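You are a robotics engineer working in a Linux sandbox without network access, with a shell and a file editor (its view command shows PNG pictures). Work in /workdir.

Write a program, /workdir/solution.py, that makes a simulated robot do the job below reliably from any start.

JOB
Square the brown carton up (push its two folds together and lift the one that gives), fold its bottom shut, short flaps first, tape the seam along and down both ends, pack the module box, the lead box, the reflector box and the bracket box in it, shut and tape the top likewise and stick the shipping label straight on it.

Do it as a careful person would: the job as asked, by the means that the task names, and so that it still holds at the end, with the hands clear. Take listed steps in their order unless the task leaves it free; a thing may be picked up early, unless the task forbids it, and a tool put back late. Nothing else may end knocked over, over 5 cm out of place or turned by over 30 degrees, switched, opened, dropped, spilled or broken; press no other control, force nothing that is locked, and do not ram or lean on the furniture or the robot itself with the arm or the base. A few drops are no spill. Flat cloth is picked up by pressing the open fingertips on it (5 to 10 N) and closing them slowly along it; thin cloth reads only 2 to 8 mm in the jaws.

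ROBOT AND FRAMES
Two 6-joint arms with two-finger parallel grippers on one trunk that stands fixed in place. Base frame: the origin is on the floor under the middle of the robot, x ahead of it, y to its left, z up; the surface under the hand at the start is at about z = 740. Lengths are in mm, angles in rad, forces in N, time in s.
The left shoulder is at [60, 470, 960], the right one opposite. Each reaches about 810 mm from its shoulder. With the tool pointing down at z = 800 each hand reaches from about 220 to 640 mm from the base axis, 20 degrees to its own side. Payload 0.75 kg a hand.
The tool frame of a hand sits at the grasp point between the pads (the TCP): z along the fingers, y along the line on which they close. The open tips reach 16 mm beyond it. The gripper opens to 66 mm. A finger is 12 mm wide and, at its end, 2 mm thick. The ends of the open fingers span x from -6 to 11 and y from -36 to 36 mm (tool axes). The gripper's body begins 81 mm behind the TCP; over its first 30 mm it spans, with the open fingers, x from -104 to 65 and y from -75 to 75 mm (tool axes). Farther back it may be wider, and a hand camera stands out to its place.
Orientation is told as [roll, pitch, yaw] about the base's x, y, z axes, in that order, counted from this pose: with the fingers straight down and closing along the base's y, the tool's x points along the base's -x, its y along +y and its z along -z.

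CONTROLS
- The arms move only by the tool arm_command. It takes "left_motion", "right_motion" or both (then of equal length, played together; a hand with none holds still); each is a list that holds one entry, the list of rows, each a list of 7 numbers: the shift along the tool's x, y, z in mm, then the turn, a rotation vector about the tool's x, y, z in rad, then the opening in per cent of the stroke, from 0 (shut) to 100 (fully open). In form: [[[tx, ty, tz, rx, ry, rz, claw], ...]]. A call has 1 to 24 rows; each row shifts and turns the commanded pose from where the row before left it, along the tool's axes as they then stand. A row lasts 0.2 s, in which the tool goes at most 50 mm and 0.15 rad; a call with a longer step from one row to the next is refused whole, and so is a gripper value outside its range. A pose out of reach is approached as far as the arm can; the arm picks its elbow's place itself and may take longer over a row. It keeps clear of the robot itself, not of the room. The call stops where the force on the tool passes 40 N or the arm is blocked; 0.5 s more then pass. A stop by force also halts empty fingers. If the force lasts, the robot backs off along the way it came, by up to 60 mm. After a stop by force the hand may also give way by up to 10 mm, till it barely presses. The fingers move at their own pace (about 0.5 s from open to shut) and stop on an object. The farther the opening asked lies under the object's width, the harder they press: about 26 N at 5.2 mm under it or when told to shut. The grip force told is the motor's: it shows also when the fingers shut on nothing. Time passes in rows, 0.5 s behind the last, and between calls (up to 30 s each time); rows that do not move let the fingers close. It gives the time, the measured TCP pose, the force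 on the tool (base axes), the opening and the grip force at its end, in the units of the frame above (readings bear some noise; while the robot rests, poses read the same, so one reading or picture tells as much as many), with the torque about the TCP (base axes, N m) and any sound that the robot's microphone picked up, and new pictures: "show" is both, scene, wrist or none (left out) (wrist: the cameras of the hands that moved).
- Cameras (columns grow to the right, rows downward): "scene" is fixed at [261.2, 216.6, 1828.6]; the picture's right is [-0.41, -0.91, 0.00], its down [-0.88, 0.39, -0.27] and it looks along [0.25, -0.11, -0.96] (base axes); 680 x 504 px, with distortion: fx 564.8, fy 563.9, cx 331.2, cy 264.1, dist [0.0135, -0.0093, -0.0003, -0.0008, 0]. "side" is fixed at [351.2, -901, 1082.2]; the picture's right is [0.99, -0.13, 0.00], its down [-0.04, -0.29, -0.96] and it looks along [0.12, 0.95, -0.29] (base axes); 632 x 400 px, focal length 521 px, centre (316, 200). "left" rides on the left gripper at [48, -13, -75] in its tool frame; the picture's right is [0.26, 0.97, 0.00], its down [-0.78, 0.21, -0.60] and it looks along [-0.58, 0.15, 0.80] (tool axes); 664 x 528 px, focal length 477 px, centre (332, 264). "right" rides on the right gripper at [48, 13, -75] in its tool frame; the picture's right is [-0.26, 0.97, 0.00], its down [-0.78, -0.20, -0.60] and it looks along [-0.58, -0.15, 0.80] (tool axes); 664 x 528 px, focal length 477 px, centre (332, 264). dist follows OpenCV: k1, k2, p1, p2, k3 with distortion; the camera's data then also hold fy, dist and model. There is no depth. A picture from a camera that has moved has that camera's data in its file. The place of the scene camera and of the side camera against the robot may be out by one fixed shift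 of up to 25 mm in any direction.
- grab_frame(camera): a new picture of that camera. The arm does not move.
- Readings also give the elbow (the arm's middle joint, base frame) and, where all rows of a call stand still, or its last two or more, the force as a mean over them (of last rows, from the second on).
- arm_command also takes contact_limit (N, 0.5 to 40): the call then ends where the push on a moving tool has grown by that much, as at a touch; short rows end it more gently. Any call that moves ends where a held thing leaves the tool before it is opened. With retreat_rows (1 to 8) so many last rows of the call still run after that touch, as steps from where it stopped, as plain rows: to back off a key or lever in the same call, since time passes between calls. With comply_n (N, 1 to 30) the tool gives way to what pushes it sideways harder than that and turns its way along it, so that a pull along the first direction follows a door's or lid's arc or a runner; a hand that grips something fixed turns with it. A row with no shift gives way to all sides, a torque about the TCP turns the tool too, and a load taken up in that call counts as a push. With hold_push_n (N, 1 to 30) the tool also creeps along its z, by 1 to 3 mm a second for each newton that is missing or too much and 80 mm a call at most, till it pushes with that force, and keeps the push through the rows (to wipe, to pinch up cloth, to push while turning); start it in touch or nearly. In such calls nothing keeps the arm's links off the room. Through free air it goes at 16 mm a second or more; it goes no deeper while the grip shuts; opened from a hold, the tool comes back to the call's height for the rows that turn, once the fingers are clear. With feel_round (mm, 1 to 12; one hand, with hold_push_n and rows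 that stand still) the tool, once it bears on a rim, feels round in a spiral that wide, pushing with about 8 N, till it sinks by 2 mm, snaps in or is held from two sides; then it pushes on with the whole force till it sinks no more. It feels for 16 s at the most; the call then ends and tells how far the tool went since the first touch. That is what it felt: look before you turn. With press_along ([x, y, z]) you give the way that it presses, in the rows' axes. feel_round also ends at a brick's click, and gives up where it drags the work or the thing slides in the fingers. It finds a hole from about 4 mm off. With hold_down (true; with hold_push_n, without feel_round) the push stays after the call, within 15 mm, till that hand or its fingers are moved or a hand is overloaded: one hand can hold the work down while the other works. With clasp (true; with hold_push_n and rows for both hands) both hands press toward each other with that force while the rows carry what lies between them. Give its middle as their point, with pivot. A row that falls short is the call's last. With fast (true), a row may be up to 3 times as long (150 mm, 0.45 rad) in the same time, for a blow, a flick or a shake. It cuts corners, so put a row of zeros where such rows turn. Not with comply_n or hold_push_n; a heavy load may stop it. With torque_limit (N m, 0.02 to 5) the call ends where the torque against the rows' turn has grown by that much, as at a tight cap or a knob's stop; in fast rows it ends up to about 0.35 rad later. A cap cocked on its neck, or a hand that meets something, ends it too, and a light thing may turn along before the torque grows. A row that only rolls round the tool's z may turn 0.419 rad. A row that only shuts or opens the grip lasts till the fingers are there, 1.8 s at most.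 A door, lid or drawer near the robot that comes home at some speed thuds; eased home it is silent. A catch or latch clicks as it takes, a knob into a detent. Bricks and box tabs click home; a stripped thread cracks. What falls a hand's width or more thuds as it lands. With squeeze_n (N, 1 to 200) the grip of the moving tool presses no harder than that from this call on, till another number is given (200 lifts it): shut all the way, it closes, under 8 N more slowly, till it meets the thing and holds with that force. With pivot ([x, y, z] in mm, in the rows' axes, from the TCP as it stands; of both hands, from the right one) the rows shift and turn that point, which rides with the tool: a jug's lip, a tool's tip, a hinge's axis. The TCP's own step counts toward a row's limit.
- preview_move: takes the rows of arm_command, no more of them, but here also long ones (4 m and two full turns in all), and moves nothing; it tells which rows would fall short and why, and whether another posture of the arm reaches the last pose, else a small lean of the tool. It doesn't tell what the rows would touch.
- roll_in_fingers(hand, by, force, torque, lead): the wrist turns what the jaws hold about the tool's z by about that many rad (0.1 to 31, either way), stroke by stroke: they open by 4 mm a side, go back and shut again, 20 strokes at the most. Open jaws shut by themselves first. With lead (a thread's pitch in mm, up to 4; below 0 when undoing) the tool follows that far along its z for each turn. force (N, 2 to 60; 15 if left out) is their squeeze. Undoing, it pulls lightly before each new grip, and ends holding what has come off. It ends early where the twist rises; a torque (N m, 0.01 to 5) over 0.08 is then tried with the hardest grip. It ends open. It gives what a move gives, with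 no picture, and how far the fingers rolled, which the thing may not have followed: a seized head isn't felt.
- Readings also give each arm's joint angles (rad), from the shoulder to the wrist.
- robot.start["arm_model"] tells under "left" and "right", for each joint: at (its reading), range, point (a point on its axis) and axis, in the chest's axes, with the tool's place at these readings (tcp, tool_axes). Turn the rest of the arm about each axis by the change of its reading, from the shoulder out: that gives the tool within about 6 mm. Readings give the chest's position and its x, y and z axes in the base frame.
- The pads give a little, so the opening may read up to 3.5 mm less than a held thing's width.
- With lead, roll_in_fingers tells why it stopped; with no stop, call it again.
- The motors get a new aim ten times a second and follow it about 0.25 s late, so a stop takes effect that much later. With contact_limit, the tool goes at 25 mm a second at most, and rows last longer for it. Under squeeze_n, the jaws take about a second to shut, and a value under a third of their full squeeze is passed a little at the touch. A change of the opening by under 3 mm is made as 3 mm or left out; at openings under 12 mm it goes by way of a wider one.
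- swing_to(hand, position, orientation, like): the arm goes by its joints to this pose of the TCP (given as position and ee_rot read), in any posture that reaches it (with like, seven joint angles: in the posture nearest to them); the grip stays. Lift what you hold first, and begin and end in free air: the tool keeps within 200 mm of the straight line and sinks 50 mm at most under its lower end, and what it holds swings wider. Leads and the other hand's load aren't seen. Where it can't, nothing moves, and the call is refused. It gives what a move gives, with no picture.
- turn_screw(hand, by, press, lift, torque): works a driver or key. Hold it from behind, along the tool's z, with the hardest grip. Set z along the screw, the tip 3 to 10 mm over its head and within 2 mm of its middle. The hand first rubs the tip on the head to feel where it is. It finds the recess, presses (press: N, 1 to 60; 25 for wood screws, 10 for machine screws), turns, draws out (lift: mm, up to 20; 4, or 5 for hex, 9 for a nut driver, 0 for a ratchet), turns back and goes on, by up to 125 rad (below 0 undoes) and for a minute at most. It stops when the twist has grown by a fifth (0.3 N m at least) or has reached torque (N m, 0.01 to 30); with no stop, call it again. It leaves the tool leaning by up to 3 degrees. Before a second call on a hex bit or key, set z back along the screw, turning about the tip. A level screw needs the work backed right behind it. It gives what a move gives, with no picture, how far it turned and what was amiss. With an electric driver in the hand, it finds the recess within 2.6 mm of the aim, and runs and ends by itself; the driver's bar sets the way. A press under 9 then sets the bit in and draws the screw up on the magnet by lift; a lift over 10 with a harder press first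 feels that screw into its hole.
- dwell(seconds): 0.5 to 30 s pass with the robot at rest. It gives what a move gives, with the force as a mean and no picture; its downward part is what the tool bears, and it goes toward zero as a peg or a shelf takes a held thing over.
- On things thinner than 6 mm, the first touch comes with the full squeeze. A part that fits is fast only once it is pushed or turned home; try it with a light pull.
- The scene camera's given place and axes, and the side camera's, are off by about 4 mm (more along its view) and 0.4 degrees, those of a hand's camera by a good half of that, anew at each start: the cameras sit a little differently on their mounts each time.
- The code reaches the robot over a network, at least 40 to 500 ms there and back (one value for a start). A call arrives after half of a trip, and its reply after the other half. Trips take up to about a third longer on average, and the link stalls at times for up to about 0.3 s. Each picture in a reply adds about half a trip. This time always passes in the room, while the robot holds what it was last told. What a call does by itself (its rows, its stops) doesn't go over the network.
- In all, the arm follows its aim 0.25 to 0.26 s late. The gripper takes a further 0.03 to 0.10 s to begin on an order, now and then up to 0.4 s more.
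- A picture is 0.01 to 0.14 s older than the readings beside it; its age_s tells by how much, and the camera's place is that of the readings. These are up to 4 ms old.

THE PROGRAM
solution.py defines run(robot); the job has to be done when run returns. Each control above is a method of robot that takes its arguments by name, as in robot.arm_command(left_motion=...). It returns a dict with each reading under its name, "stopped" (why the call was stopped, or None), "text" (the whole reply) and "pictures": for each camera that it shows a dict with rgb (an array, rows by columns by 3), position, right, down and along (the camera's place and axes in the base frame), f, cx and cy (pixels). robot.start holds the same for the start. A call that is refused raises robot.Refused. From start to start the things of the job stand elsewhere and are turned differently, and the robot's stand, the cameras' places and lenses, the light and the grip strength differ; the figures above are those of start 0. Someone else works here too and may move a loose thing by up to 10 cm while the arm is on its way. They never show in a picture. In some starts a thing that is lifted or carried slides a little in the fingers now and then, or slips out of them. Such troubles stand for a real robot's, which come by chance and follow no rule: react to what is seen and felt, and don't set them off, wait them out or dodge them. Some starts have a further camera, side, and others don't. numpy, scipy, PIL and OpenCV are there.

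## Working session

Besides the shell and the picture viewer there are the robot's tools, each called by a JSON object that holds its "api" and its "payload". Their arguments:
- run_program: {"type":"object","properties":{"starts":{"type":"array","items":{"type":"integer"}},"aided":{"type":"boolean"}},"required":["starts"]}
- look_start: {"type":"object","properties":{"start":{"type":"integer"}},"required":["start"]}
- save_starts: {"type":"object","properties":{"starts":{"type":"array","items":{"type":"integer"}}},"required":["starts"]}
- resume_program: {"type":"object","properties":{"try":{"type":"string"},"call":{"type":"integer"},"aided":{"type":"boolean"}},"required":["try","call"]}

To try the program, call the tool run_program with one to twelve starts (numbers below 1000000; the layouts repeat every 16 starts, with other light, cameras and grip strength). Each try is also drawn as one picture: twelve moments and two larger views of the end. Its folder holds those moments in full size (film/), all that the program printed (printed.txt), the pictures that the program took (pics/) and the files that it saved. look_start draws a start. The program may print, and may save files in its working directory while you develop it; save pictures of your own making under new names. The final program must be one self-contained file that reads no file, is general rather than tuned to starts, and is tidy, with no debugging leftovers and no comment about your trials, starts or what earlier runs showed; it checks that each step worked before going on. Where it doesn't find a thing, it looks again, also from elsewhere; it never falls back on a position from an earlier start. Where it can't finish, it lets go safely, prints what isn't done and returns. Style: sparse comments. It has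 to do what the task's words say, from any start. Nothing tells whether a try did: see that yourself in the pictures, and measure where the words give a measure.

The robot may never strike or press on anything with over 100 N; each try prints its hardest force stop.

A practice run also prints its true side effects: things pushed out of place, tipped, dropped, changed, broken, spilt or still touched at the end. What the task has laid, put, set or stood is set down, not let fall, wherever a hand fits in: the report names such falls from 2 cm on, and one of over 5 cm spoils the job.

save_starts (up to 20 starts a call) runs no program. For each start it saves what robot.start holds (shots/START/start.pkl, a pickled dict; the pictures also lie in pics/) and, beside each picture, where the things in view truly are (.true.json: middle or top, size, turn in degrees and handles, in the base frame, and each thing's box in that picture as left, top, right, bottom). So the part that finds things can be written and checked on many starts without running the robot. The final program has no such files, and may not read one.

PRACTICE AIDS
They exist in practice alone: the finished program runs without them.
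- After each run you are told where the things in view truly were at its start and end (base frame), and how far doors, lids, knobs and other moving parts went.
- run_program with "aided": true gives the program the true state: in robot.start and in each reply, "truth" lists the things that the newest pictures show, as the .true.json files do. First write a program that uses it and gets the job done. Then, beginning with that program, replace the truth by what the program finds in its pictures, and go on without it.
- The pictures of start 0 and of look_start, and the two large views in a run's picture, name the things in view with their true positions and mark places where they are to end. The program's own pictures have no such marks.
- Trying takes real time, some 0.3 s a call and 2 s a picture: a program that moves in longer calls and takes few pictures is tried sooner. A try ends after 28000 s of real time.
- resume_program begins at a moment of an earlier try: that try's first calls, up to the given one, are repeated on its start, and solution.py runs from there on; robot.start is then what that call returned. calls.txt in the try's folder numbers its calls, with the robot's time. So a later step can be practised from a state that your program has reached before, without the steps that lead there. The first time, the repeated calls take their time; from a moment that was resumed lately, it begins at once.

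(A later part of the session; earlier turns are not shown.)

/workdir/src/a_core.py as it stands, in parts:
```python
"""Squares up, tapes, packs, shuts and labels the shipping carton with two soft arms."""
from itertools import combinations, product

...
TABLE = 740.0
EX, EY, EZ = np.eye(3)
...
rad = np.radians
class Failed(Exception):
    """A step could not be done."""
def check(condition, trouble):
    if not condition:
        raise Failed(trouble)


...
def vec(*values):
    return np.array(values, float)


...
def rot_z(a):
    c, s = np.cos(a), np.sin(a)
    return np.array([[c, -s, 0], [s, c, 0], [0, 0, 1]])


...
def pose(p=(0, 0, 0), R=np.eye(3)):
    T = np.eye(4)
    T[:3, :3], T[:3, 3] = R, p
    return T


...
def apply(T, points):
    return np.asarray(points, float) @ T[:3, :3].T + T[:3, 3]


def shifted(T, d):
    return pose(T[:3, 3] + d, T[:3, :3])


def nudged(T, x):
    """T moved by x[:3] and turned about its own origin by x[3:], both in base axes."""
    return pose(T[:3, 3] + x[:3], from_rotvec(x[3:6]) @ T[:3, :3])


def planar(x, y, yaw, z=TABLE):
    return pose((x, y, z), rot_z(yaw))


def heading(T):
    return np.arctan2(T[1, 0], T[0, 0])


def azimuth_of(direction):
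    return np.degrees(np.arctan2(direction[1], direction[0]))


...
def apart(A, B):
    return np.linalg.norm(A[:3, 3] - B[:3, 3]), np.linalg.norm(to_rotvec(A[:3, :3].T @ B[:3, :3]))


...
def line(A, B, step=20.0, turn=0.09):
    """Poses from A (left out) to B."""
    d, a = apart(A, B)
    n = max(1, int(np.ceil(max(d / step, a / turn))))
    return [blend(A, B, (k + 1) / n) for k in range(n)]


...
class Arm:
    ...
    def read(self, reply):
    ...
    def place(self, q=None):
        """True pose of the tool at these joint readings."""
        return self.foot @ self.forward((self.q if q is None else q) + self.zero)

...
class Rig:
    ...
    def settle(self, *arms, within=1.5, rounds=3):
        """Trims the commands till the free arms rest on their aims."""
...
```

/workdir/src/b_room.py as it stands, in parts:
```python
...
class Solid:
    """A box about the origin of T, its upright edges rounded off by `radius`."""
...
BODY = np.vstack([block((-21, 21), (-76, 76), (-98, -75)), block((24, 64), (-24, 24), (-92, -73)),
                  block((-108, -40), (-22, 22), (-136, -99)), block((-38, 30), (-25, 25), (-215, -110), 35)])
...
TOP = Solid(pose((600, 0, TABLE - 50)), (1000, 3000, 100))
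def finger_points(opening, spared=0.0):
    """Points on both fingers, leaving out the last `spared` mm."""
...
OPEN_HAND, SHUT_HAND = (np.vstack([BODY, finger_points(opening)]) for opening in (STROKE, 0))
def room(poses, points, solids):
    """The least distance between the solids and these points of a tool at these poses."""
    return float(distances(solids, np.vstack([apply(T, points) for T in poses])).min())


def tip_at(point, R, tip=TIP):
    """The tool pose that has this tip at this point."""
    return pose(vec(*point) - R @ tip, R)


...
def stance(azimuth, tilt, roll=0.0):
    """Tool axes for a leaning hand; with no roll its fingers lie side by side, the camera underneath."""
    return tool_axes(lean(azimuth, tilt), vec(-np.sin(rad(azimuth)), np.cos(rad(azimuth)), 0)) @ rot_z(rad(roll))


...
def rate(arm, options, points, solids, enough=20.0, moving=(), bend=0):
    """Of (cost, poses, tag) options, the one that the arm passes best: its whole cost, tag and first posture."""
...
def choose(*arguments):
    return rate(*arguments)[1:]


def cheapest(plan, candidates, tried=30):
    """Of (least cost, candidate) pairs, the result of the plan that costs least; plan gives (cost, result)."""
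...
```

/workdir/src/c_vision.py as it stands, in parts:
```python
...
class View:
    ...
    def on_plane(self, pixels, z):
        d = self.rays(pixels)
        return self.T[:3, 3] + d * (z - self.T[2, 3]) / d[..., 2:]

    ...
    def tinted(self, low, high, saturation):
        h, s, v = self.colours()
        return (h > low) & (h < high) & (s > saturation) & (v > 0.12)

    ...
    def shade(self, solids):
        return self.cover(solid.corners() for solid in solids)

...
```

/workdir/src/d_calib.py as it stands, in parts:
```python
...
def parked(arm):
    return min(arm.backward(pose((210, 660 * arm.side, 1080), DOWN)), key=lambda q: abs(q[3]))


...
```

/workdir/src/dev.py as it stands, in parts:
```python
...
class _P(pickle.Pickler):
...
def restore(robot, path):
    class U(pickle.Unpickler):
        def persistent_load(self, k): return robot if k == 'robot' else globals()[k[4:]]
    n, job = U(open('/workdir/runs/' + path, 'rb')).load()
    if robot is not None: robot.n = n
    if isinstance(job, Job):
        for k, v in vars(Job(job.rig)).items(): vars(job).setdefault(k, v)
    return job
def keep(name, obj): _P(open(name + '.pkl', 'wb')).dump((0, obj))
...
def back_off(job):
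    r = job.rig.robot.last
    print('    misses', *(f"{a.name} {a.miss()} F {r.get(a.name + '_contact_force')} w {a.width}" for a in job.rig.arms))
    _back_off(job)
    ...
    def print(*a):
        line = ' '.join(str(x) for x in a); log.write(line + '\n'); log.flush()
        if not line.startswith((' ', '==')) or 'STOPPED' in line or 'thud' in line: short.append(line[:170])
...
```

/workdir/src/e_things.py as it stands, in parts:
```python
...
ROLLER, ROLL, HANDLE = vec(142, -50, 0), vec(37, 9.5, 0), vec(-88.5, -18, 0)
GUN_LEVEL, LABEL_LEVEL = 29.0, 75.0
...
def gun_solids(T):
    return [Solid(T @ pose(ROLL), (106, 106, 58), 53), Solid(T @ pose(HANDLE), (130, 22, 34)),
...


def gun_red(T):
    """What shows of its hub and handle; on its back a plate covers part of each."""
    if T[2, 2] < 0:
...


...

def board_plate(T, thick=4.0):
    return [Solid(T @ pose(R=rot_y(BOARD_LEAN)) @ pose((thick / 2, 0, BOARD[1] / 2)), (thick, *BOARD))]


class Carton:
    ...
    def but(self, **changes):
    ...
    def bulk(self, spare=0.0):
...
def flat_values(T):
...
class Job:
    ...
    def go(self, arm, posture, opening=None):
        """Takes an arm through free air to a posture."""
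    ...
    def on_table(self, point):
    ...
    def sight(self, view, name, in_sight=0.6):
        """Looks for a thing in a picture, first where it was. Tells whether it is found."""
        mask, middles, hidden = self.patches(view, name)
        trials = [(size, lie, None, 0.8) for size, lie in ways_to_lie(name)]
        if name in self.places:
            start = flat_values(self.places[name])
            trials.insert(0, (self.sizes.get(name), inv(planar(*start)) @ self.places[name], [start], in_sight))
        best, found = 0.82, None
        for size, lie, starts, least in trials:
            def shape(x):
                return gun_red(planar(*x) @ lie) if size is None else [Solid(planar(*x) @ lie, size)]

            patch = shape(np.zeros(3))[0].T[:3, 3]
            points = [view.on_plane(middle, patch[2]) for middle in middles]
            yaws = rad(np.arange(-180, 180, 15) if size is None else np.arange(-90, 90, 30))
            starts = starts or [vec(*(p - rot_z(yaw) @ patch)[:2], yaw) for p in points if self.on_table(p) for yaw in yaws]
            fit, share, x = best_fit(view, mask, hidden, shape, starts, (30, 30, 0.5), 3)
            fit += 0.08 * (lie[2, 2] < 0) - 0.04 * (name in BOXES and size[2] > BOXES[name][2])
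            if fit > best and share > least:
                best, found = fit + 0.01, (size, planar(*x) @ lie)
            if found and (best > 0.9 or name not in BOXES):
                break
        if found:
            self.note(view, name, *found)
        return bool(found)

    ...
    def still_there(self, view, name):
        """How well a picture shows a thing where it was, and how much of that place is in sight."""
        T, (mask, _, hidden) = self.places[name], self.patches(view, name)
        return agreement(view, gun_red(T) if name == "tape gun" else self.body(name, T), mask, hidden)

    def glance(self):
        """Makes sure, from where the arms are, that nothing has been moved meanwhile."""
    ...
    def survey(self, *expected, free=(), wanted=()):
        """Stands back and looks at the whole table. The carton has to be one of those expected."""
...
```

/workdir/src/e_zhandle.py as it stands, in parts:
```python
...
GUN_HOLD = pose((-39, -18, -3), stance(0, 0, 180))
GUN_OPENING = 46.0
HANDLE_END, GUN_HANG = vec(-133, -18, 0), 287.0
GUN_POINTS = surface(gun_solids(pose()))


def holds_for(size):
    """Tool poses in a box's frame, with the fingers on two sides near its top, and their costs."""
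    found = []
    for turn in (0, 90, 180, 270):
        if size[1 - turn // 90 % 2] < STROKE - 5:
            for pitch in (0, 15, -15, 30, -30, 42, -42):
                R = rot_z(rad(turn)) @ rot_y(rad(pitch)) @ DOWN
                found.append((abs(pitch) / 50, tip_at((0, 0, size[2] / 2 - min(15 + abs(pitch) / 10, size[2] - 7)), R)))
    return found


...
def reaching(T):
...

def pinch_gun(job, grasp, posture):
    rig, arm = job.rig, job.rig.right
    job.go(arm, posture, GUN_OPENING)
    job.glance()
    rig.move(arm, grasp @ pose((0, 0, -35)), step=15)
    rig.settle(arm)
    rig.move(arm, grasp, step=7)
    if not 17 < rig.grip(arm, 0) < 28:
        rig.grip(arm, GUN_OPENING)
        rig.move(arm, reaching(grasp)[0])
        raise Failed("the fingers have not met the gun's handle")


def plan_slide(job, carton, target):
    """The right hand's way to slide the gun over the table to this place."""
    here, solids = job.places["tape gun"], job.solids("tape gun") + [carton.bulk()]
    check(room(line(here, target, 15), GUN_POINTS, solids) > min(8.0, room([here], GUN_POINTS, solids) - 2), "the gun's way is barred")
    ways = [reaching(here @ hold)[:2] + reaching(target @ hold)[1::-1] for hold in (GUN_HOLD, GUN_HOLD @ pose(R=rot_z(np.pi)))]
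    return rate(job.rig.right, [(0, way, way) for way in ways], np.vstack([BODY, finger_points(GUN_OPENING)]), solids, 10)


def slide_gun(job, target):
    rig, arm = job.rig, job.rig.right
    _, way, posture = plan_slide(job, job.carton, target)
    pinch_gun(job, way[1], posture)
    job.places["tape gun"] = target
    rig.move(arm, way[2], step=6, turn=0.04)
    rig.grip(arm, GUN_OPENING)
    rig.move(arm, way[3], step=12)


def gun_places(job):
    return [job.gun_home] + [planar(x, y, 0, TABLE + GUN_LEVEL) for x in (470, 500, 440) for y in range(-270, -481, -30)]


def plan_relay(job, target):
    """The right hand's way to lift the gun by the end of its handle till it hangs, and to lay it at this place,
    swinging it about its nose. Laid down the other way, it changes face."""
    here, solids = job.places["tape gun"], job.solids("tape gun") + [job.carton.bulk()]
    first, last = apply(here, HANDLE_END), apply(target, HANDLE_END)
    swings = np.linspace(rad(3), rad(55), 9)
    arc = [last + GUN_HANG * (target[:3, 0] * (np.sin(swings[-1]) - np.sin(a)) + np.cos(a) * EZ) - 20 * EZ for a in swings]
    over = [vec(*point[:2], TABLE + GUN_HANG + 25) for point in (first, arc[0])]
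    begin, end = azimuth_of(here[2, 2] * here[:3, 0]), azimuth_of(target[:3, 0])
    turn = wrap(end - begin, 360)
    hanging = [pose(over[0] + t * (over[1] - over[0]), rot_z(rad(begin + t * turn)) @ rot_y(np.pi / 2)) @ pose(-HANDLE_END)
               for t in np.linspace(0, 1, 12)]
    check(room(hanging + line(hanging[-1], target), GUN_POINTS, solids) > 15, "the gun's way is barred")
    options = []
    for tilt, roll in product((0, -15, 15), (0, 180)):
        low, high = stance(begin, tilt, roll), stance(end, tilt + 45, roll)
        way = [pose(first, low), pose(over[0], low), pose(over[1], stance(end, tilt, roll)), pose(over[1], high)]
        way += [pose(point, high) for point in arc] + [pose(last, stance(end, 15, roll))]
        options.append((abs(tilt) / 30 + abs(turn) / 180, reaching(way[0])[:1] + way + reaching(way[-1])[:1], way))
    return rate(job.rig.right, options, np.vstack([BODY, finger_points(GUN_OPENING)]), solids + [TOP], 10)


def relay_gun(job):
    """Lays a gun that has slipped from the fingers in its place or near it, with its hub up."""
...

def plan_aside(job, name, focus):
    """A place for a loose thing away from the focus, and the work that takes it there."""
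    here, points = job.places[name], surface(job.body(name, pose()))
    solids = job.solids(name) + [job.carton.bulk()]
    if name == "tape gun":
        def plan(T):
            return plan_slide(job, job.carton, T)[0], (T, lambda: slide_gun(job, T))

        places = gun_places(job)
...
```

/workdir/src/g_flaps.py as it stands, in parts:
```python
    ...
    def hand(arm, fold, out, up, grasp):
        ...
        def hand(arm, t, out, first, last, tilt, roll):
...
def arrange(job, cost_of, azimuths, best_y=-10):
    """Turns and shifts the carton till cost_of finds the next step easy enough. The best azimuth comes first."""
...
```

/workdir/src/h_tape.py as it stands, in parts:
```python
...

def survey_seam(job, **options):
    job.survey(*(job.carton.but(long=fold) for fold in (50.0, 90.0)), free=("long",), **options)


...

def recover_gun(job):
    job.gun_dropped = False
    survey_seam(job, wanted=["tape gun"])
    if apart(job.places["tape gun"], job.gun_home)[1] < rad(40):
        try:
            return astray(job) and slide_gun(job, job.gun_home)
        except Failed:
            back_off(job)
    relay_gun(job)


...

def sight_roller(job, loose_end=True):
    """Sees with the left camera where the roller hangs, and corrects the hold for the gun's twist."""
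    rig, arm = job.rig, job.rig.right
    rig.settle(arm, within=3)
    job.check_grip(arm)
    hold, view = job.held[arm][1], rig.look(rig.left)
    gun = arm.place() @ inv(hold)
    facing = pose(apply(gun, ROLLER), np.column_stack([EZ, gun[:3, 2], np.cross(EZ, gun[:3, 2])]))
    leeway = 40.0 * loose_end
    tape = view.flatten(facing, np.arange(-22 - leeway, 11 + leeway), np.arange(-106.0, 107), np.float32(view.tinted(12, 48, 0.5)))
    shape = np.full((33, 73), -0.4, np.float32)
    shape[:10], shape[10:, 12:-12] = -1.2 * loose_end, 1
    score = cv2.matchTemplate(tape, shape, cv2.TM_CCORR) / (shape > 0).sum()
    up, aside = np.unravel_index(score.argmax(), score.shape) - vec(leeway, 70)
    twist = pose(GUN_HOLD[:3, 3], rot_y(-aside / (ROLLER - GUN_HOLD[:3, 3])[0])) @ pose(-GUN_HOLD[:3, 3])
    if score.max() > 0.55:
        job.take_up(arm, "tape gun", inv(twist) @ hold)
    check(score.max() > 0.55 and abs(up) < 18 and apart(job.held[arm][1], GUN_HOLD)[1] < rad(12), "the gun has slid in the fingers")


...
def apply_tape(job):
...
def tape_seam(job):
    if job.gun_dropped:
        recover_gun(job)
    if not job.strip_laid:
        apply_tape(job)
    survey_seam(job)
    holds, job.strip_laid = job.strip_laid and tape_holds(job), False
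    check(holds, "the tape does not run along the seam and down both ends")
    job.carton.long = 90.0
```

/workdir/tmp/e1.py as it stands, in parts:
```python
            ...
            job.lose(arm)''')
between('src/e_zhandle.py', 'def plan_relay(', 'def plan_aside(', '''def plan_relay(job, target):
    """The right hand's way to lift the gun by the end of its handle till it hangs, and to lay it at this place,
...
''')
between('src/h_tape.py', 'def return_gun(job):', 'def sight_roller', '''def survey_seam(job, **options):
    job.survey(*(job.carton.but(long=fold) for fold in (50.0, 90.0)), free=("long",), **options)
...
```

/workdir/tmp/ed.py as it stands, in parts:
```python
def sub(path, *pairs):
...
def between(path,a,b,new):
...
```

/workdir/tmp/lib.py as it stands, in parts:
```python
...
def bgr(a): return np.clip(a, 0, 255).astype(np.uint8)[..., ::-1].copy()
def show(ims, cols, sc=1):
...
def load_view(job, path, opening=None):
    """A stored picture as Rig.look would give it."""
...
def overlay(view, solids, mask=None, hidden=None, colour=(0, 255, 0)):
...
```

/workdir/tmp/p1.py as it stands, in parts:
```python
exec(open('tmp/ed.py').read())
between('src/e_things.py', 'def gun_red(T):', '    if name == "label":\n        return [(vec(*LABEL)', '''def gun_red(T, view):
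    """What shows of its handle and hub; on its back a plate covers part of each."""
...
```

```bash
cd /workdir && cat >> tmp/p1.py <<'E'
sub('src/e_things.py', '''                return gun_red(planar(*x) @ lie) if size is None else [Solid(planar(*x) @ lie, size)]

            patch = shape(np.zeros(3))[0].T[:3, 3]
            points = [view.on_plane(middle, patch[2]) for middle in middles]
            yaws = rad(np.arange(-180, 180, 15) if size is None else np.arange(-90, 90, 30))
            starts = starts or [vec(*(p - rot_z(yaw) @ patch)[:2], yaw) for p in points if self.on_table(p) for yaw in yaws]
''', '''                return gun_red(planar(*x) @ lie, view) if size is None else [Solid(planar(*x) @ lie, size)]

            if starts is None:
                parts = [solid.T[:3, 3] for solid in shape(np.zeros(3))]
                points = [(view.on_plane(middle, part[2]), part) for middle in middles for part in parts]
                yaws = rad(np.arange(-180, 180, 15) if size is None else np.arange(-90, 90, 30))
                starts = [vec(*(p - rot_z(yaw) @ part)[:2], yaw) for p, part in points if self.on_table(p) for yaw in yaws]
                if size is None:
                    starts = with_roll(view, hidden, starts, lie)
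''', '''fit += 0.08 * (lie[2, 2] < 0) -''', '''fit += 0.08 * (lie[2, 2] < 0.5) -''',
'gun_red(T) if name', 'gun_red(T, view) if name',
'''def board_plate(''', '''def with_roll(view, hidden, guesses, lie):
    """Those guesses at the gun's place that have its roll where the picture is orange or red."""
    warm = view.tinted(-18, 48, 0.42) | hidden
    rolls = [view.shade(gun_solids(planar(*x) @ lie)[:1]) for x in guesses]
    return [x for x, roll in zip(guesses, rolls) if warm[roll].sum() > 0.3 * roll.sum()]


def board_plate(''')
between('src/e_zhandle.py', 'def pinch_gun(', 'def gun_places(', '''def pinch_gun(job, grasp, posture):
    rig, arm = job.rig, job.rig.right
    width = 34 if on_edge(job.places["tape gun"]) else 22
    opening = width + GUN_OPENING - 22
    job.go(arm, posture, opening)
    job.glance()
    rig.move(arm, grasp @ pose((0, 0, -35)), step=15)
    rig.settle(arm)
    rig.move(arm, grasp, step=7)
    if abs(rig.grip(arm, 0) - width - 0.5) > 5.5:
        rig.grip(arm, opening)
        rig.move(arm, reaching(grasp)[0])
        raise Failed("the fingers have not met the gun's handle")
    return opening


def gun_head(T):
    """The gun without its handle and with its roll a little short, to be kept clear of by a hand."""
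    return [Solid(T @ pose(ROLL), (94, 94, 50), 47), *gun_solids(T)[2:]]


def plan_slide(job, carton, target):
    """The right hand's way to slide the gun over the table to this place."""
    here, solids = job.places["tape gun"], job.solids("tape gun") + [carton.bulk()]
    check(here[2, :3] @ target[2, :3] > 0.9, "the gun lies another way up")
    check(room(line(here, target, 15), GUN_POINTS, solids) > min(8.0, room([here], GUN_POINTS, solids) - 2), "the gun's way is barred")
    options = []
    for tilt, roll in product((0, 20, -20, 36, -36), (180, 0)):
        grip = GUN_HOLD[:3, 3] - 50 * EX * (tilt < 0 or on_edge(here))
        first, last = (pose(apply(T, grip), stance(np.degrees(heading(T)), tilt, roll)) for T in (here, target))
        way = reaching(first)[:2] + reaching(last)[1::-1]
        options.append((abs(tilt) / 10, way, way))
    return rate(job.rig.right, options, np.vstack([BODY, finger_points(GUN_OPENING)]), solids, 10,
                [gun_head(T) for T in (here, here, target, target)])


def slide_gun(job, target):
    rig, arm = job.rig, job.rig.right
    _, way, posture = plan_slide(job, job.carton, target)
    opening = pinch_gun(job, way[1], posture)
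    job.places["tape gun"] = target
    try:
        rig.move(arm, way[2], step=6, turn=0.04)
    finally:
        rig.grip(arm, opening)
    rig.move(arm, way[3], step=12)


''')
sub('src/e_zhandle.py', '''def holds_for(size):''', '''def on_edge(gun):
    return abs(gun[2, 2]) < 0.5


def holds_for(size):''')
s = open('src/e_zhandle.py').read()
i, j = s.index('def plan_relay('), s.index('def plan_aside(')
relay = s[i:j]; open('src/e_zhandle.py', 'w').write((s[:i] + s[j:]).replace('HANDLE_END, GUN_HANG = vec(-133, -18, 0), 287.0\n', ''))
open('src/g_zgun.py', 'w').write('''

# ---------------------------------------------------------------- a gun that has slipped from the fingers

HANDLE_END, GUN_HANG = vec(-133, -18, 0), 287.0


def survey_seam(job, **options):
    job.survey(*(job.carton.but(long=fold) for fold in (50.0, 90.0)), free=("long",), **options)


def astray(gun, place):
    distance, turn = apart(gun, place)
    return distance > 25 or turn > rad(14)


''' + relay + '''def toppled(gun):
    """Where a gun that stands on edge comes to lie when it is pushed over with its hub up."""
    roll = apply(gun, ROLL) - (GUN_LEVEL + 53) * gun[:3, 2]
    return planar(*roll[:2], heading(gun) - rad(21), TABLE + GUN_LEVEL) @ pose(-ROLL)


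def topple_gun(job):
    arm, here = job.rig.right, job.places["tape gun"]
    solids, hub = job.solids("tape gun") + [job.carton.bulk(), TOP], here[:3, 2]
    check(room([shifted(toppled(here), 10 * EZ)], GUN_POINTS, solids) > 5, "there is no room to lay the gun over")
    spot, options = apply(here, ROLL) + 33 * EZ + GUN_LEVEL * hub, []
    for turn, tilt, roll in product((0, 40, -40, 75, -75), (25, 45), (0, 180)):
        R = stance(azimuth_of(-hub) + turn, tilt, roll)
        poses = [tip_at(spot + out * hub + up * EZ, R) for out, up in ((35, 60), (35, 0), (-65, 0), (-40, 60))]
        options.append((abs(turn) / 60 + tilt / 60, poses, poses))
    poses, posture = choose(arm, options, SHUT_HAND, solids, 14, [gun_solids(here)] * 2)
    job.go(arm, posture, 0)
    job.glance()
    job.places["tape gun"] = toppled(here)
    job.rig.move(arm, *poses[1:], step=6)


def slide_to_best(job, candidates):
    slide_gun(job, cheapest(lambda T: (plan_slide(job, job.carton, T)[0], T), candidates, 80))


def slide_home(job):
    slide_to_best(job, [(apart(T, job.gun_home)[0] / 100, T) for T in gun_places(job)])


def draw_gun(job):
    """Slides the gun, the way up that it is, to where it is easier to reach and has more room."""
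    def cost(T):
        lying = [T, toppled(T)] if on_edge(T) else [T]
        ends = [apply(there, point) for there in lying for point in (HANDLE_END, ROLL)]
        spare = room(lying, GUN_POINTS, job.solids("tape gun") + [job.carton.bulk()])
        return (max(np.linalg.norm(end[:2] - (400, -380)) for end in ends) / 40 + 4 * max(0.0, 1 - spare / 30) ** 2
                + 100 * (min(end[0] for end in ends) < job.edge + 20))

    here = job.places["tape gun"]
    costs = [(cost(T), T) for T in (nudged(here, vec(dx, dy, 0, 0, 0, rad(turn))) for dx in range(-240, 81, 40)
                                    for dy in range(-200, 121, 40) for turn in (0, 35, -35, 70, -70))]
    slide_to_best(job, [(it, T) for it, T in costs if it < cost(here) - 0.5])


def recover_gun(job):
    """Finds the gun and, if it has slipped from the fingers, gets it back to its place or near it."""
    for _ in range(7):
        survey_seam(job, wanted=["tape gun"])
        here = job.places["tape gun"]
        job.gun_dropped = job.gun_dropped and all(astray(here, T) for T in gun_places(job))
        if not job.gun_dropped:
            return
        for move in (topple_gun, draw_gun) if on_edge(here) else (slide_home, relay_gun, draw_gun):
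            try:
                move(job)
                break
            except Failed as trouble:
                print(f"{move.__name__.replace('_', ' ')}: {trouble}")
                back_off(job)
    raise Failed("the tape gun cannot be got back")


def return_gun(job):
    """Slides the gun back to where it belongs if it has been moved from there."""
    recover_gun(job)
    if astray(job.places["tape gun"], job.gun_home):
        arrange(job, lambda carton: plan_slide(job, carton, job.gun_home)[0], (-40, -20, -60, 0), 60)
        slide_gun(job, job.gun_home)
        job.survey(wanted=["tape gun"])
        check(not astray(job.places["tape gun"], job.gun_home), "the tape gun is not back in its place")
''')
between('src/h_tape.py', 'def survey_seam(', 'def sight_roller(', '')
sub('src/h_tape.py', '''    survey_seam(job, wanted=["tape gun"])
    if job.places["tape gun"][2, 2] < 0:
        relay_gun(job)
        survey_seam(job, wanted=["tape gun"])
    if job''', '''    recover_gun(job)
    if job''', '''    if job.gun_dropped:
        recover_gun(job)
    if not job.strip_laid:
        apply_tape(job)
''', '''    if not job.strip_laid:
        apply_tape(job)
    elif job.gun_dropped:
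        with suppress(Failed):
            recover_gun(job)
''')
sub('src/a_core.py', 'from itertools', 'from contextlib import suppress\nfrom itertools')
E
python3 tmp/p1.py && ./build.sh tmp/full.py && cat > tmp/t1.py <<'E'
exec(open('/workdir/tmp/lib.py').read())
ims=[]
for run,ck in (('117_start73','ck_06_dropped'),('117_start74','ck_06_dropped'),('117_start83','ck_06_dropped'),('117_start75','ck_06_dropped'),('112_start55','ck_failed'),('118_start84','ck_19_return_gun')):
    job=restore(None,f'{run}/{ck}.pkl')
    for a in job.rig.arms: a.aim=parked(a); a.q=a.aim
    v=load_view(job,sorted(glob.glob(f'/workdir/runs/{run}/pics/*scene.png'))[-1])
    job.places.pop('tape gun',None); t=time.time()
    ok=job.sight(v,'tape gun'); T=job.places.get('tape gun')
    print(run,ok,T is not None and (flat_values(T)*(1,1,57.3),T[2,2].round(2),'end',apply(T,HANDLE_END)),f'{time.time()-t:.1f}s','edge',job.edge,'board',flat_values(job.board))
    ims.append(overlay(v,gun_solids(T)) if ok else bgr(v.rgb))
    if ok: keep(f'/workdir/tmp/gun_{run}',job)
show(ims,3,0.75)
E
python3 tmp/t1.py
```

```text
117_start73 True (array([ 706.1, -338.8,  149.1]), np.float64(0.0), 'end', array([ 818.2, -405.9,  757.6])) 0.5s edge 236.0 board [671.3 -15.    0.1]
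117_start74 True (array([ 618.2, -429.7,  112.1]), np.float64(0.0), 'end', array([ 667.3, -550.7,  757.6])) 0.6s edge 236.0 board [ 669.4 -220.1    0.1]
117_start83 True (array([ 492. , -210.9,  170.1]), np.float64(0.0), 'end', array([ 620.7, -233.4,  757.6])) 0.5s edge 192.0 board [666.3  52.   -0. ]
117_start75 False False 0.5s edge 236.0 board [716.3 -50.8   0. ]
112_start55 True (array([ 577.2, -196.8,   75.3]), np.float64(-1.0), 'end', array([ 526. , -320.8,  766. ])) 0.3s edge 236.0 board [700.4  47.3  -0. ]
118_start84 True (array([ 509.3, -244.7,   -0.8]), np.float64(1.0), 'end', array([ 376.1, -260.8,  769. ])) 0.2s edge 288.0 board [764.9  -4.    0. ]
```

View /workdir/tmp/m.png

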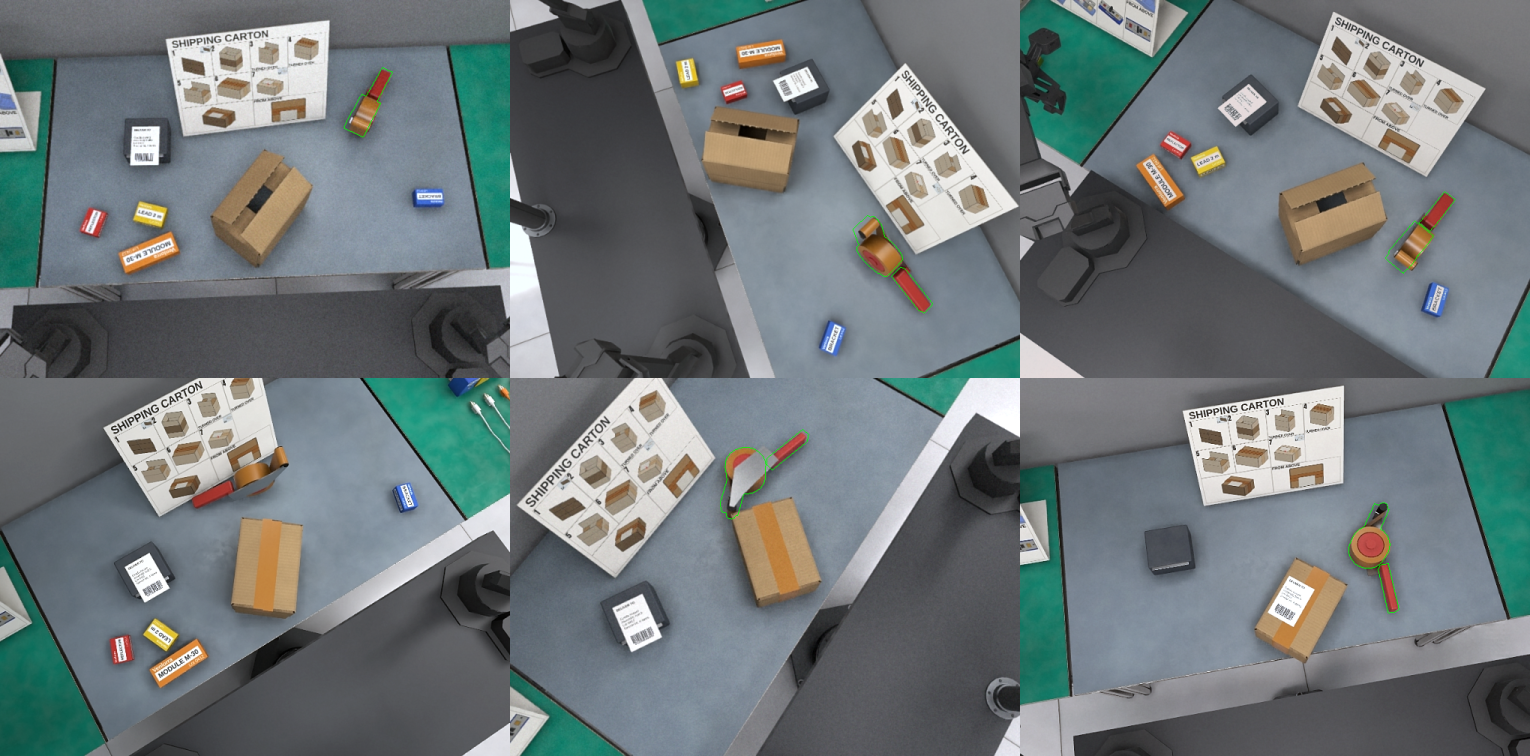

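```bash
cd /workdir && wc -l src/*.py && cat src/g_zgun.py && diff -r src old/src_2315 | head -400
```

```text
   379 src/a_core.py
   280 src/b_room.py
   204 src/c_vision.py
   177 src/d_calib.py
   121 src/dev.py
   392 src/e_things.py
   182 src/e_zhandle.py
   344 src/f_square.py
   256 src/g_flaps.py
   132 src/g_zgun.py
   350 src/h_tape.py
   177 src/i_pack.py
   143 src/j_label.py
    68 src/k_run.py
  3205 total


# ---------------------------------------------------------------- a gun that has slipped from the fingers

HANDLE_END, GUN_HANG = vec(-133, -18, 0), 287.0


def survey_seam(job, **options):
    job.survey(*(job.carton.but(long=fold) for fold in (50.0, 90.0)), free=("long",), **options)


def astray(gun, place):
    distance, turn = apart(gun, place)
    return distance > 25 or turn > rad(14)


def plan_relay(job, target):
    """The right hand's way to lift the gun by the end of its handle till it hangs, and to lay it at this place,
    swinging it about its nose. Laid down the other way, it changes face."""
    here, solids = job.places["tape gun"], job.solids("tape gun") + [job.carton.bulk()]
    first, last = apply(here, HANDLE_END), apply(target, HANDLE_END)
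    swings = np.linspace(rad(3), rad(55), 9)
    arc = [last + GUN_HANG * (target[:3, 0] * (np.sin(swings[-1]) - np.sin(a)) + np.cos(a) * EZ) - 20 * EZ for a in swings]
    over = [vec(*point[:2], TABLE + GUN_HANG + 25) for point in (first, arc[0])]
    begin, end = azimuth_of(here[2, 2] * here[:3, 0]), azimuth_of(target[:3, 0])
    turn = wrap(end - begin, 360)
    hanging = [pose(over[0] + t * (over[1] - over[0]), rot_z(rad(begin + t * turn)) @ rot_y(np.pi / 2)) @ pose(-HANDLE_END)
               for t in np.linspace(0, 1, 12)]
    check(room(hanging + line(hanging[-1], target), GUN_POINTS, solids) > 15, "the gun's way is barred")
    options = []
    for tilt, roll in product((0, -15, 15), (0, 180)):
        low, high = stance(begin, tilt, roll), stance(end, tilt + 45, roll)
        way = [pose(first, low), pose(over[0], low), pose(over[1], stance(end, tilt, roll)), pose(over[1], high)]
        way += [pose(point, high) for point in arc] + [pose(last, stance(end, 15, roll))]
        options.append((abs(tilt) / 30 + abs(turn) / 180, reaching(way[0])[:1] + way + reaching(way[-1])[:1], way))
    return rate(job.rig.right, options, np.vstack([BODY, finger_points(GUN_OPENING)]), solids + [TOP], 10)


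def relay_gun(job):
    """Lays a gun that has slipped from the fingers in its place or near it, with its hub up."""
    def plan(T):
        cost, way, posture = plan_relay(job, T)
        return cost, (T, way, posture)

    rig, arm = job.rig, job.rig.right
    target, way, posture = cheapest(plan, [(apart(T, job.gun_home)[0] / 100, T) for T in gun_places(job)])
    pinch_gun(job, way[0], posture)
    del job.places["tape gun"]
    try:
        rig.move(arm, *way[1:5], step=10)
        for _ in range(5):
            if arm.force[2] < 15:
                rig.move(arm, shifted(arm.goal(), -5 * EZ))
        sunk = arm.goal()[:3, 3] - way[4][:3, 3]
        rig.move(arm, *(shifted(T, sunk) for T in way[5:-1]), way[-1], step=8)
    finally:
        rig.grip(arm, GUN_OPENING)
    job.places["tape gun"] = target
    rig.move(arm, reaching(way[-1])[0], step=12)


def toppled(gun):
    """Where a gun that stands on edge comes to lie when it is pushed over with its hub up."""
    roll = apply(gun, ROLL) - (GUN_LEVEL + 53) * gun[:3, 2]
    return planar(*roll[:2], heading(gun) - rad(21), TABLE + GUN_LEVEL) @ pose(-ROLL)


def topple_gun(job):
    arm, here = job.rig.right, job.places["tape gun"]
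    solids, hub = job.solids("tape gun") + [job.carton.bulk(), TOP], here[:3, 2]
    check(room([shifted(toppled(here), 10 * EZ)], GUN_POINTS, solids) > 5, "there is no room to lay the gun over")
    spot, options = apply(here, ROLL) + 33 * EZ + GUN_LEVEL * hub, []
    for turn, tilt, roll in product((0, 40, -40, 75, -75), (25, 45), (0, 180)):
        R = stance(azimuth_of(-hub) + turn, tilt, roll)
        poses = [tip_at(spot + out * hub + up * EZ, R) for out, up in ((35, 60), (35, 0), (-65, 0), (-40, 60))]
        options.append((abs(turn) / 60 + tilt / 60, poses, poses))
    poses, posture = choose(arm, options, SHUT_HAND, solids, 14, [gun_solids(here)] * 2)
    job.go(arm, posture, 0)
    job.glance()
    job.places["tape gun"] = toppled(here)
    job.rig.move(arm, *poses[1:], step=6)


def slide_to_best(job, candidates):
    slide_gun(job, cheapest(lambda T: (plan_slide(job, job.carton, T)[0], T), candidates, 80))


def slide_home(job):
    slide_to_best(job, [(apart(T, job.gun_home)[0] / 100, T) for T in gun_places(job)])


def draw_gun(job):
    """Slides the gun, the way up that it is, to where it is easier to reach and has more room."""
    def cost(T):
        lying = [T, toppled(T)] if on_edge(T) else [T]
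        ends = [apply(there, point) for there in lying for point in (HANDLE_END, ROLL)]
        spare = room(lying, GUN_POINTS, job.solids("tape gun") + [job.carton.bulk()])
        return (max(np.linalg.norm(end[:2] - (400, -380)) for end in ends) / 40 + 4 * max(0.0, 1 - spare / 30) ** 2
                + 100 * (min(end[0] for end in ends) < job.edge + 20))

    here = job.places["tape gun"]
    costs = [(cost(T), T) for T in (nudged(here, vec(dx, dy, 0, 0, 0, rad(turn))) for dx in range(-240, 81, 40)
                                    for dy in range(-200, 121, 40) for turn in (0, 35, -35, 70, -70))]
    slide_to_best(job, [(it, T) for it, T in costs if it < cost(here) - 0.5])


def recover_gun(job):
    """Finds the gun and, if it has slipped from the fingers, gets it back to its place or near it."""
    for _ in range(7):
        survey_seam(job, wanted=["tape gun"])
        here = job.places["tape gun"]
        job.gun_dropped = job.gun_dropped and all(astray(here, T) for T in gun_places(job))
        if not job.gun_dropped:
            return
        for move in (topple_gun, draw_gun) if on_edge(here) else (slide_home, relay_gun, draw_gun):
            try:
                move(job)
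                break
            except Failed as trouble:
                print(f"{move.__name__.replace('_', ' ')}: {trouble}")
                back_off(job)
    raise Failed("the tape gun cannot be got back")


def return_gun(job):
    """Slides the gun back to where it belongs if it has been moved from there."""
    recover_gun(job)
    if astray(job.places["tape gun"], job.gun_home):
        arrange(job, lambda carton: plan_slide(job, carton, job.gun_home)[0], (-40, -20, -60, 0), 60)
        slide_gun(job, job.gun_home)
        job.survey(wanted=["tape gun"])
        check(not astray(job.places["tape gun"], job.gun_home), "the tape gun is not back in its place")
diff -r src/a_core.py old/src_2315/a_core.py
2d1
< from contextlib import suppress
diff -r src/e_things.py old/src_2315/e_things.py
27,31c27,31
< def gun_red(T, view):
<     """What shows of its handle and hub; on its back a plate covers part of each."""
<     if apply(inv(T), view.T[:3, 3])[2] < -150:
<         return [Solid(T @ pose(HANDLE - 9 * EX), (111, 19, 28), 3), Solid(T @ pose((36, 34, -24)), (50, 19, 2), 9)]
<     return [Solid(T @ pose(HANDLE), (129, 22, 34), 3), Solid(T @ pose(ROLL + 24.5 * EZ), (72, 72, 2), 36)]
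---
> def gun_red(T):
>     """What shows of its hub and handle; on its back a plate covers part of each."""
>     if T[2, 2] < 0:
>         return [Solid(T @ pose((36, 34, -24)), (50, 19, 2), 9), Solid(T @ pose(HANDLE - 9 * EX), (111, 19, 28), 3)]
>     return [Solid(T @ pose(ROLL + 24.5 * EZ), (72, 72, 2), 36), Solid(T @ pose(HANDLE), (129, 22, 34), 3)]
35c35
<     """A thing's sizes and its poses over a place on the table. The gun may also stand on its roll and handle."""
---
>     """A thing's sizes and its poses over a place on the table."""
37,38c37
<         return [(None, pose(GUN_LEVEL * EZ)), (None, pose((GUN_LEVEL - 3) * EZ, rot_x(np.pi))),
<                 (None, pose(48.5 * EZ, rot_x(-np.pi / 2) @ rot_z(rad(-21))))]
---
>         return [(None, pose(GUN_LEVEL * EZ)), (None, pose((GUN_LEVEL - 3) * EZ, rot_x(np.pi)))]
45,51d43
< def with_roll(view, hidden, guesses, lie):
<     """Those guesses at the gun's place that have its roll where the picture is orange or red."""
<     warm = view.tinted(-18, 48, 0.42) | hidden
<     rolls = [view.shade(gun_solids(planar(*x) @ lie)[:1]) for x in guesses]
<     return [x for x, roll in zip(guesses, rolls) if warm[roll].sum() > 0.3 * roll.sum()]
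< 
< 
254c246
<                 return gun_red(planar(*x) @ lie, view) if size is None else [Solid(planar(*x) @ lie, size)]
---
>                 return gun_red(planar(*x) @ lie) if size is None else [Solid(planar(*x) @ lie, size)]
256,262c248,251
<             if starts is None:
<                 parts = [solid.T[:3, 3] for solid in shape(np.zeros(3))]
<                 points = [(view.on_plane(middle, part[2]), part) for middle in middles for part in parts]
<                 yaws = rad(np.arange(-180, 180, 15) if size is None else np.arange(-90, 90, 30))
<                 starts = [vec(*(p - rot_z(yaw) @ part)[:2], yaw) for p, part in points if self.on_table(p) for yaw in yaws]
<                 if size is None:
<                     starts = with_roll(view, hidden, starts, lie)
---
>             patch = shape(np.zeros(3))[0].T[:3, 3]
>             points = [view.on_plane(middle, patch[2]) for middle in middles]
>             yaws = rad(np.arange(-180, 180, 15) if size is None else np.arange(-90, 90, 30))
>             starts = starts or [vec(*(p - rot_z(yaw) @ patch)[:2], yaw) for p in points if self.on_table(p) for yaw in yaws]
264c253
<             fit += 0.08 * (lie[2, 2] < 0.5) - 0.04 * (name in BOXES and size[2] > BOXES[name][2])
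---
>             fit += 0.08 * (lie[2, 2] < 0) - 0.04 * (name in BOXES and size[2] > BOXES[name][2])
328c317
<         return agreement(view, gun_red(T, view) if name == "tape gun" else self.body(name, T), mask, hidden)
---
>         return agreement(view, gun_red(T) if name == "tape gun" else self.body(name, T), mask, hidden)
diff -r src/e_zhandle.py old/src_2315/e_zhandle.py
6a7
> HANDLE_END, GUN_HANG = vec(-133, -18, 0), 287.0
10,13d10
< def on_edge(gun):
<     return abs(gun[2, 2]) < 0.5
< 
< 
76,78c73
<     width = 34 if on_edge(job.places["tape gun"]) else 22
<     opening = width + GUN_OPENING - 22
<     job.go(arm, posture, opening)
---
>     job.go(arm, posture, GUN_OPENING)
83,84c78,79
<     if abs(rig.grip(arm, 0) - width - 0.5) > 5.5:
<         rig.grip(arm, opening)
---
>     if not 17 < rig.grip(arm, 0) < 28:
>         rig.grip(arm, GUN_OPENING)
87,92d81
<     return opening
< 
< 
< def gun_head(T):
<     """The gun without its handle and with its roll a little short, to be kept clear of by a hand."""
<     return [Solid(T @ pose(ROLL), (94, 94, 50), 47), *gun_solids(T)[2:]]
98d86
<     check(here[2, :3] @ target[2, :3] > 0.9, "the gun lies another way up")
100,107c88,89
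<     options = []
<     for tilt, roll in product((0, 20, -20, 36, -36), (180, 0)):
<         grip = GUN_HOLD[:3, 3] - 50 * EX * (tilt < 0 or on_edge(here))
<         first, last = (pose(apply(T, grip), stance(np.degrees(heading(T)), tilt, roll)) for T in (here, target))
<         way = reaching(first)[:2] + reaching(last)[1::-1]
<         options.append((abs(tilt) / 10, way, way))
<     return rate(job.rig.right, options, np.vstack([BODY, finger_points(GUN_OPENING)]), solids, 10,
<                 [gun_head(T) for T in (here, here, target, target)])
---
>     ways = [reaching(here @ hold)[:2] + reaching(target @ hold)[1::-1] for hold in (GUN_HOLD, GUN_HOLD @ pose(R=rot_z(np.pi)))]
>     return rate(job.rig.right, [(0, way, way) for way in ways], np.vstack([BODY, finger_points(GUN_OPENING)]), solids, 10)
113c95
<     opening = pinch_gun(job, way[1], posture)
---
>     pinch_gun(job, way[1], posture)
115,118c97,98
<     try:
<         rig.move(arm, way[2], step=6, turn=0.04)
<     finally:
<         rig.grip(arm, opening)
---
>     rig.move(arm, way[2], step=6, turn=0.04)
>     rig.grip(arm, GUN_OPENING)
123a104,148
> 
> 
> def plan_relay(job, target):
>     """The right hand's way to lift the gun by the end of its handle till it hangs, and to lay it at this place,
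>     swinging it about its nose. Laid down the other way, it changes face."""
>     here, solids = job.places["tape gun"], job.solids("tape gun") + [job.carton.bulk()]
>     first, last = apply(here, HANDLE_END), apply(target, HANDLE_END)
>     swings = np.linspace(rad(3), rad(55), 9)
>     arc = [last + GUN_HANG * (target[:3, 0] * (np.sin(swings[-1]) - np.sin(a)) + np.cos(a) * EZ) - 20 * EZ for a in swings]
>     over = [vec(*point[:2], TABLE + GUN_HANG + 25) for point in (first, arc[0])]
>     begin, end = azimuth_of(here[2, 2] * here[:3, 0]), azimuth_of(target[:3, 0])
>     turn = wrap(end - begin, 360)
>     hanging = [pose(over[0] + t * (over[1] - over[0]), rot_z(rad(begin + t * turn)) @ rot_y(np.pi / 2)) @ pose(-HANDLE_END)
>                for t in np.linspace(0, 1, 12)]
>     check(room(hanging + line(hanging[-1], target), GUN_POINTS, solids) > 15, "the gun's way is barred")
>     options = []
>     for tilt, roll in product((0, -15, 15), (0, 180)):
>         low, high = stance(begin, tilt, roll), stance(end, tilt + 45, roll)
>         way = [pose(first, low), pose(over[0], low), pose(over[1], stance(end, tilt, roll)), pose(over[1], high)]
>         way += [pose(point, high) for point in arc] + [pose(last, stance(end, 15, roll))]
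>         options.append((abs(tilt) / 30 + abs(turn) / 180, reaching(way[0])[:1] + way + reaching(way[-1])[:1], way))
>     return rate(job.rig.right, options, np.vstack([BODY, finger_points(GUN_OPENING)]), solids + [TOP], 10)
> 
> 
> def relay_gun(job):
>     """Lays a gun that has slipped from the fingers in its place or near it, with its hub up."""
>     def plan(T):
>         cost, way, posture = plan_relay(job, T)
>         return cost, (T, way, posture)
> 
>     rig, arm = job.rig, job.rig.right
>     target, way, posture = cheapest(plan, [(apart(T, job.gun_home)[0] / 100, T) for T in gun_places(job)])
>     pinch_gun(job, way[0], posture)
>     del job.places["tape gun"]
>     try:
>         rig.move(arm, *way[1:5], step=10)
>         for _ in range(5):
>             if arm.force[2] < 15:
>                 rig.move(arm, shifted(arm.goal(), -5 * EZ))
>         sunk = arm.goal()[:3, 3] - way[4][:3, 3]
>         rig.move(arm, *(shifted(T, sunk) for T in way[5:-1]), way[-1], step=8)
>     finally:
>         rig.grip(arm, GUN_OPENING)
>     job.places["tape gun"] = target
>     rig.move(arm, reaching(way[-1])[0], step=12)
Only in src: g_zgun.py
diff -r src/h_tape.py old/src_2315/h_tape.py
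129a130,162
> def survey_seam(job, **options):
>     job.survey(*(job.carton.but(long=fold) for fold in (50.0, 90.0)), free=("long",), **options)
> 
> 
> def astray(job):
>     distance, turn = apart(job.places["tape gun"], job.gun_home)
>     return distance > 25 or turn > rad(14)
> 
> 
> def recover_gun(job):
>     job.gun_dropped = False
>     survey_seam(job, wanted=["tape gun"])
>     if apart(job.places["tape gun"], job.gun_home)[1] < rad(40):
>         try:
>             return astray(job) and slide_gun(job, job.gun_home)
>         except Failed:
>             back_off(job)
>     relay_gun(job)
> 
> 
> def return_gun(job):
>     """Slides the gun back to where it belongs if it has been moved from there."""
>     job.survey(wanted=["tape gun"])
>     if apart(job.places["tape gun"], job.gun_home)[1] > rad(60):
>         relay_gun(job)
>         job.survey(wanted=["tape gun"])
>     if astray(job):
>         arrange(job, lambda carton: plan_slide(job, carton, job.gun_home)[0], (-40, -20, -60, 0), 60)
>         slide_gun(job, job.gun_home)
>         job.survey(wanted=["tape gun"])
>         check(not astray(job), "the tape gun is not back in its place")
> 
> 
327c360,363
<     recover_gun(job)
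---
>     survey_seam(job, wanted=["tape gun"])
>     if job.places["tape gun"][2, 2] < 0:
>         relay_gun(job)
>         survey_seam(job, wanted=["tape gun"])
341a378,379
>     if job.gun_dropped:
>         recover_gun(job)
344,346d381
<     elif job.gun_dropped:
<         with suppress(Failed):
<             recover_gun(job)
```

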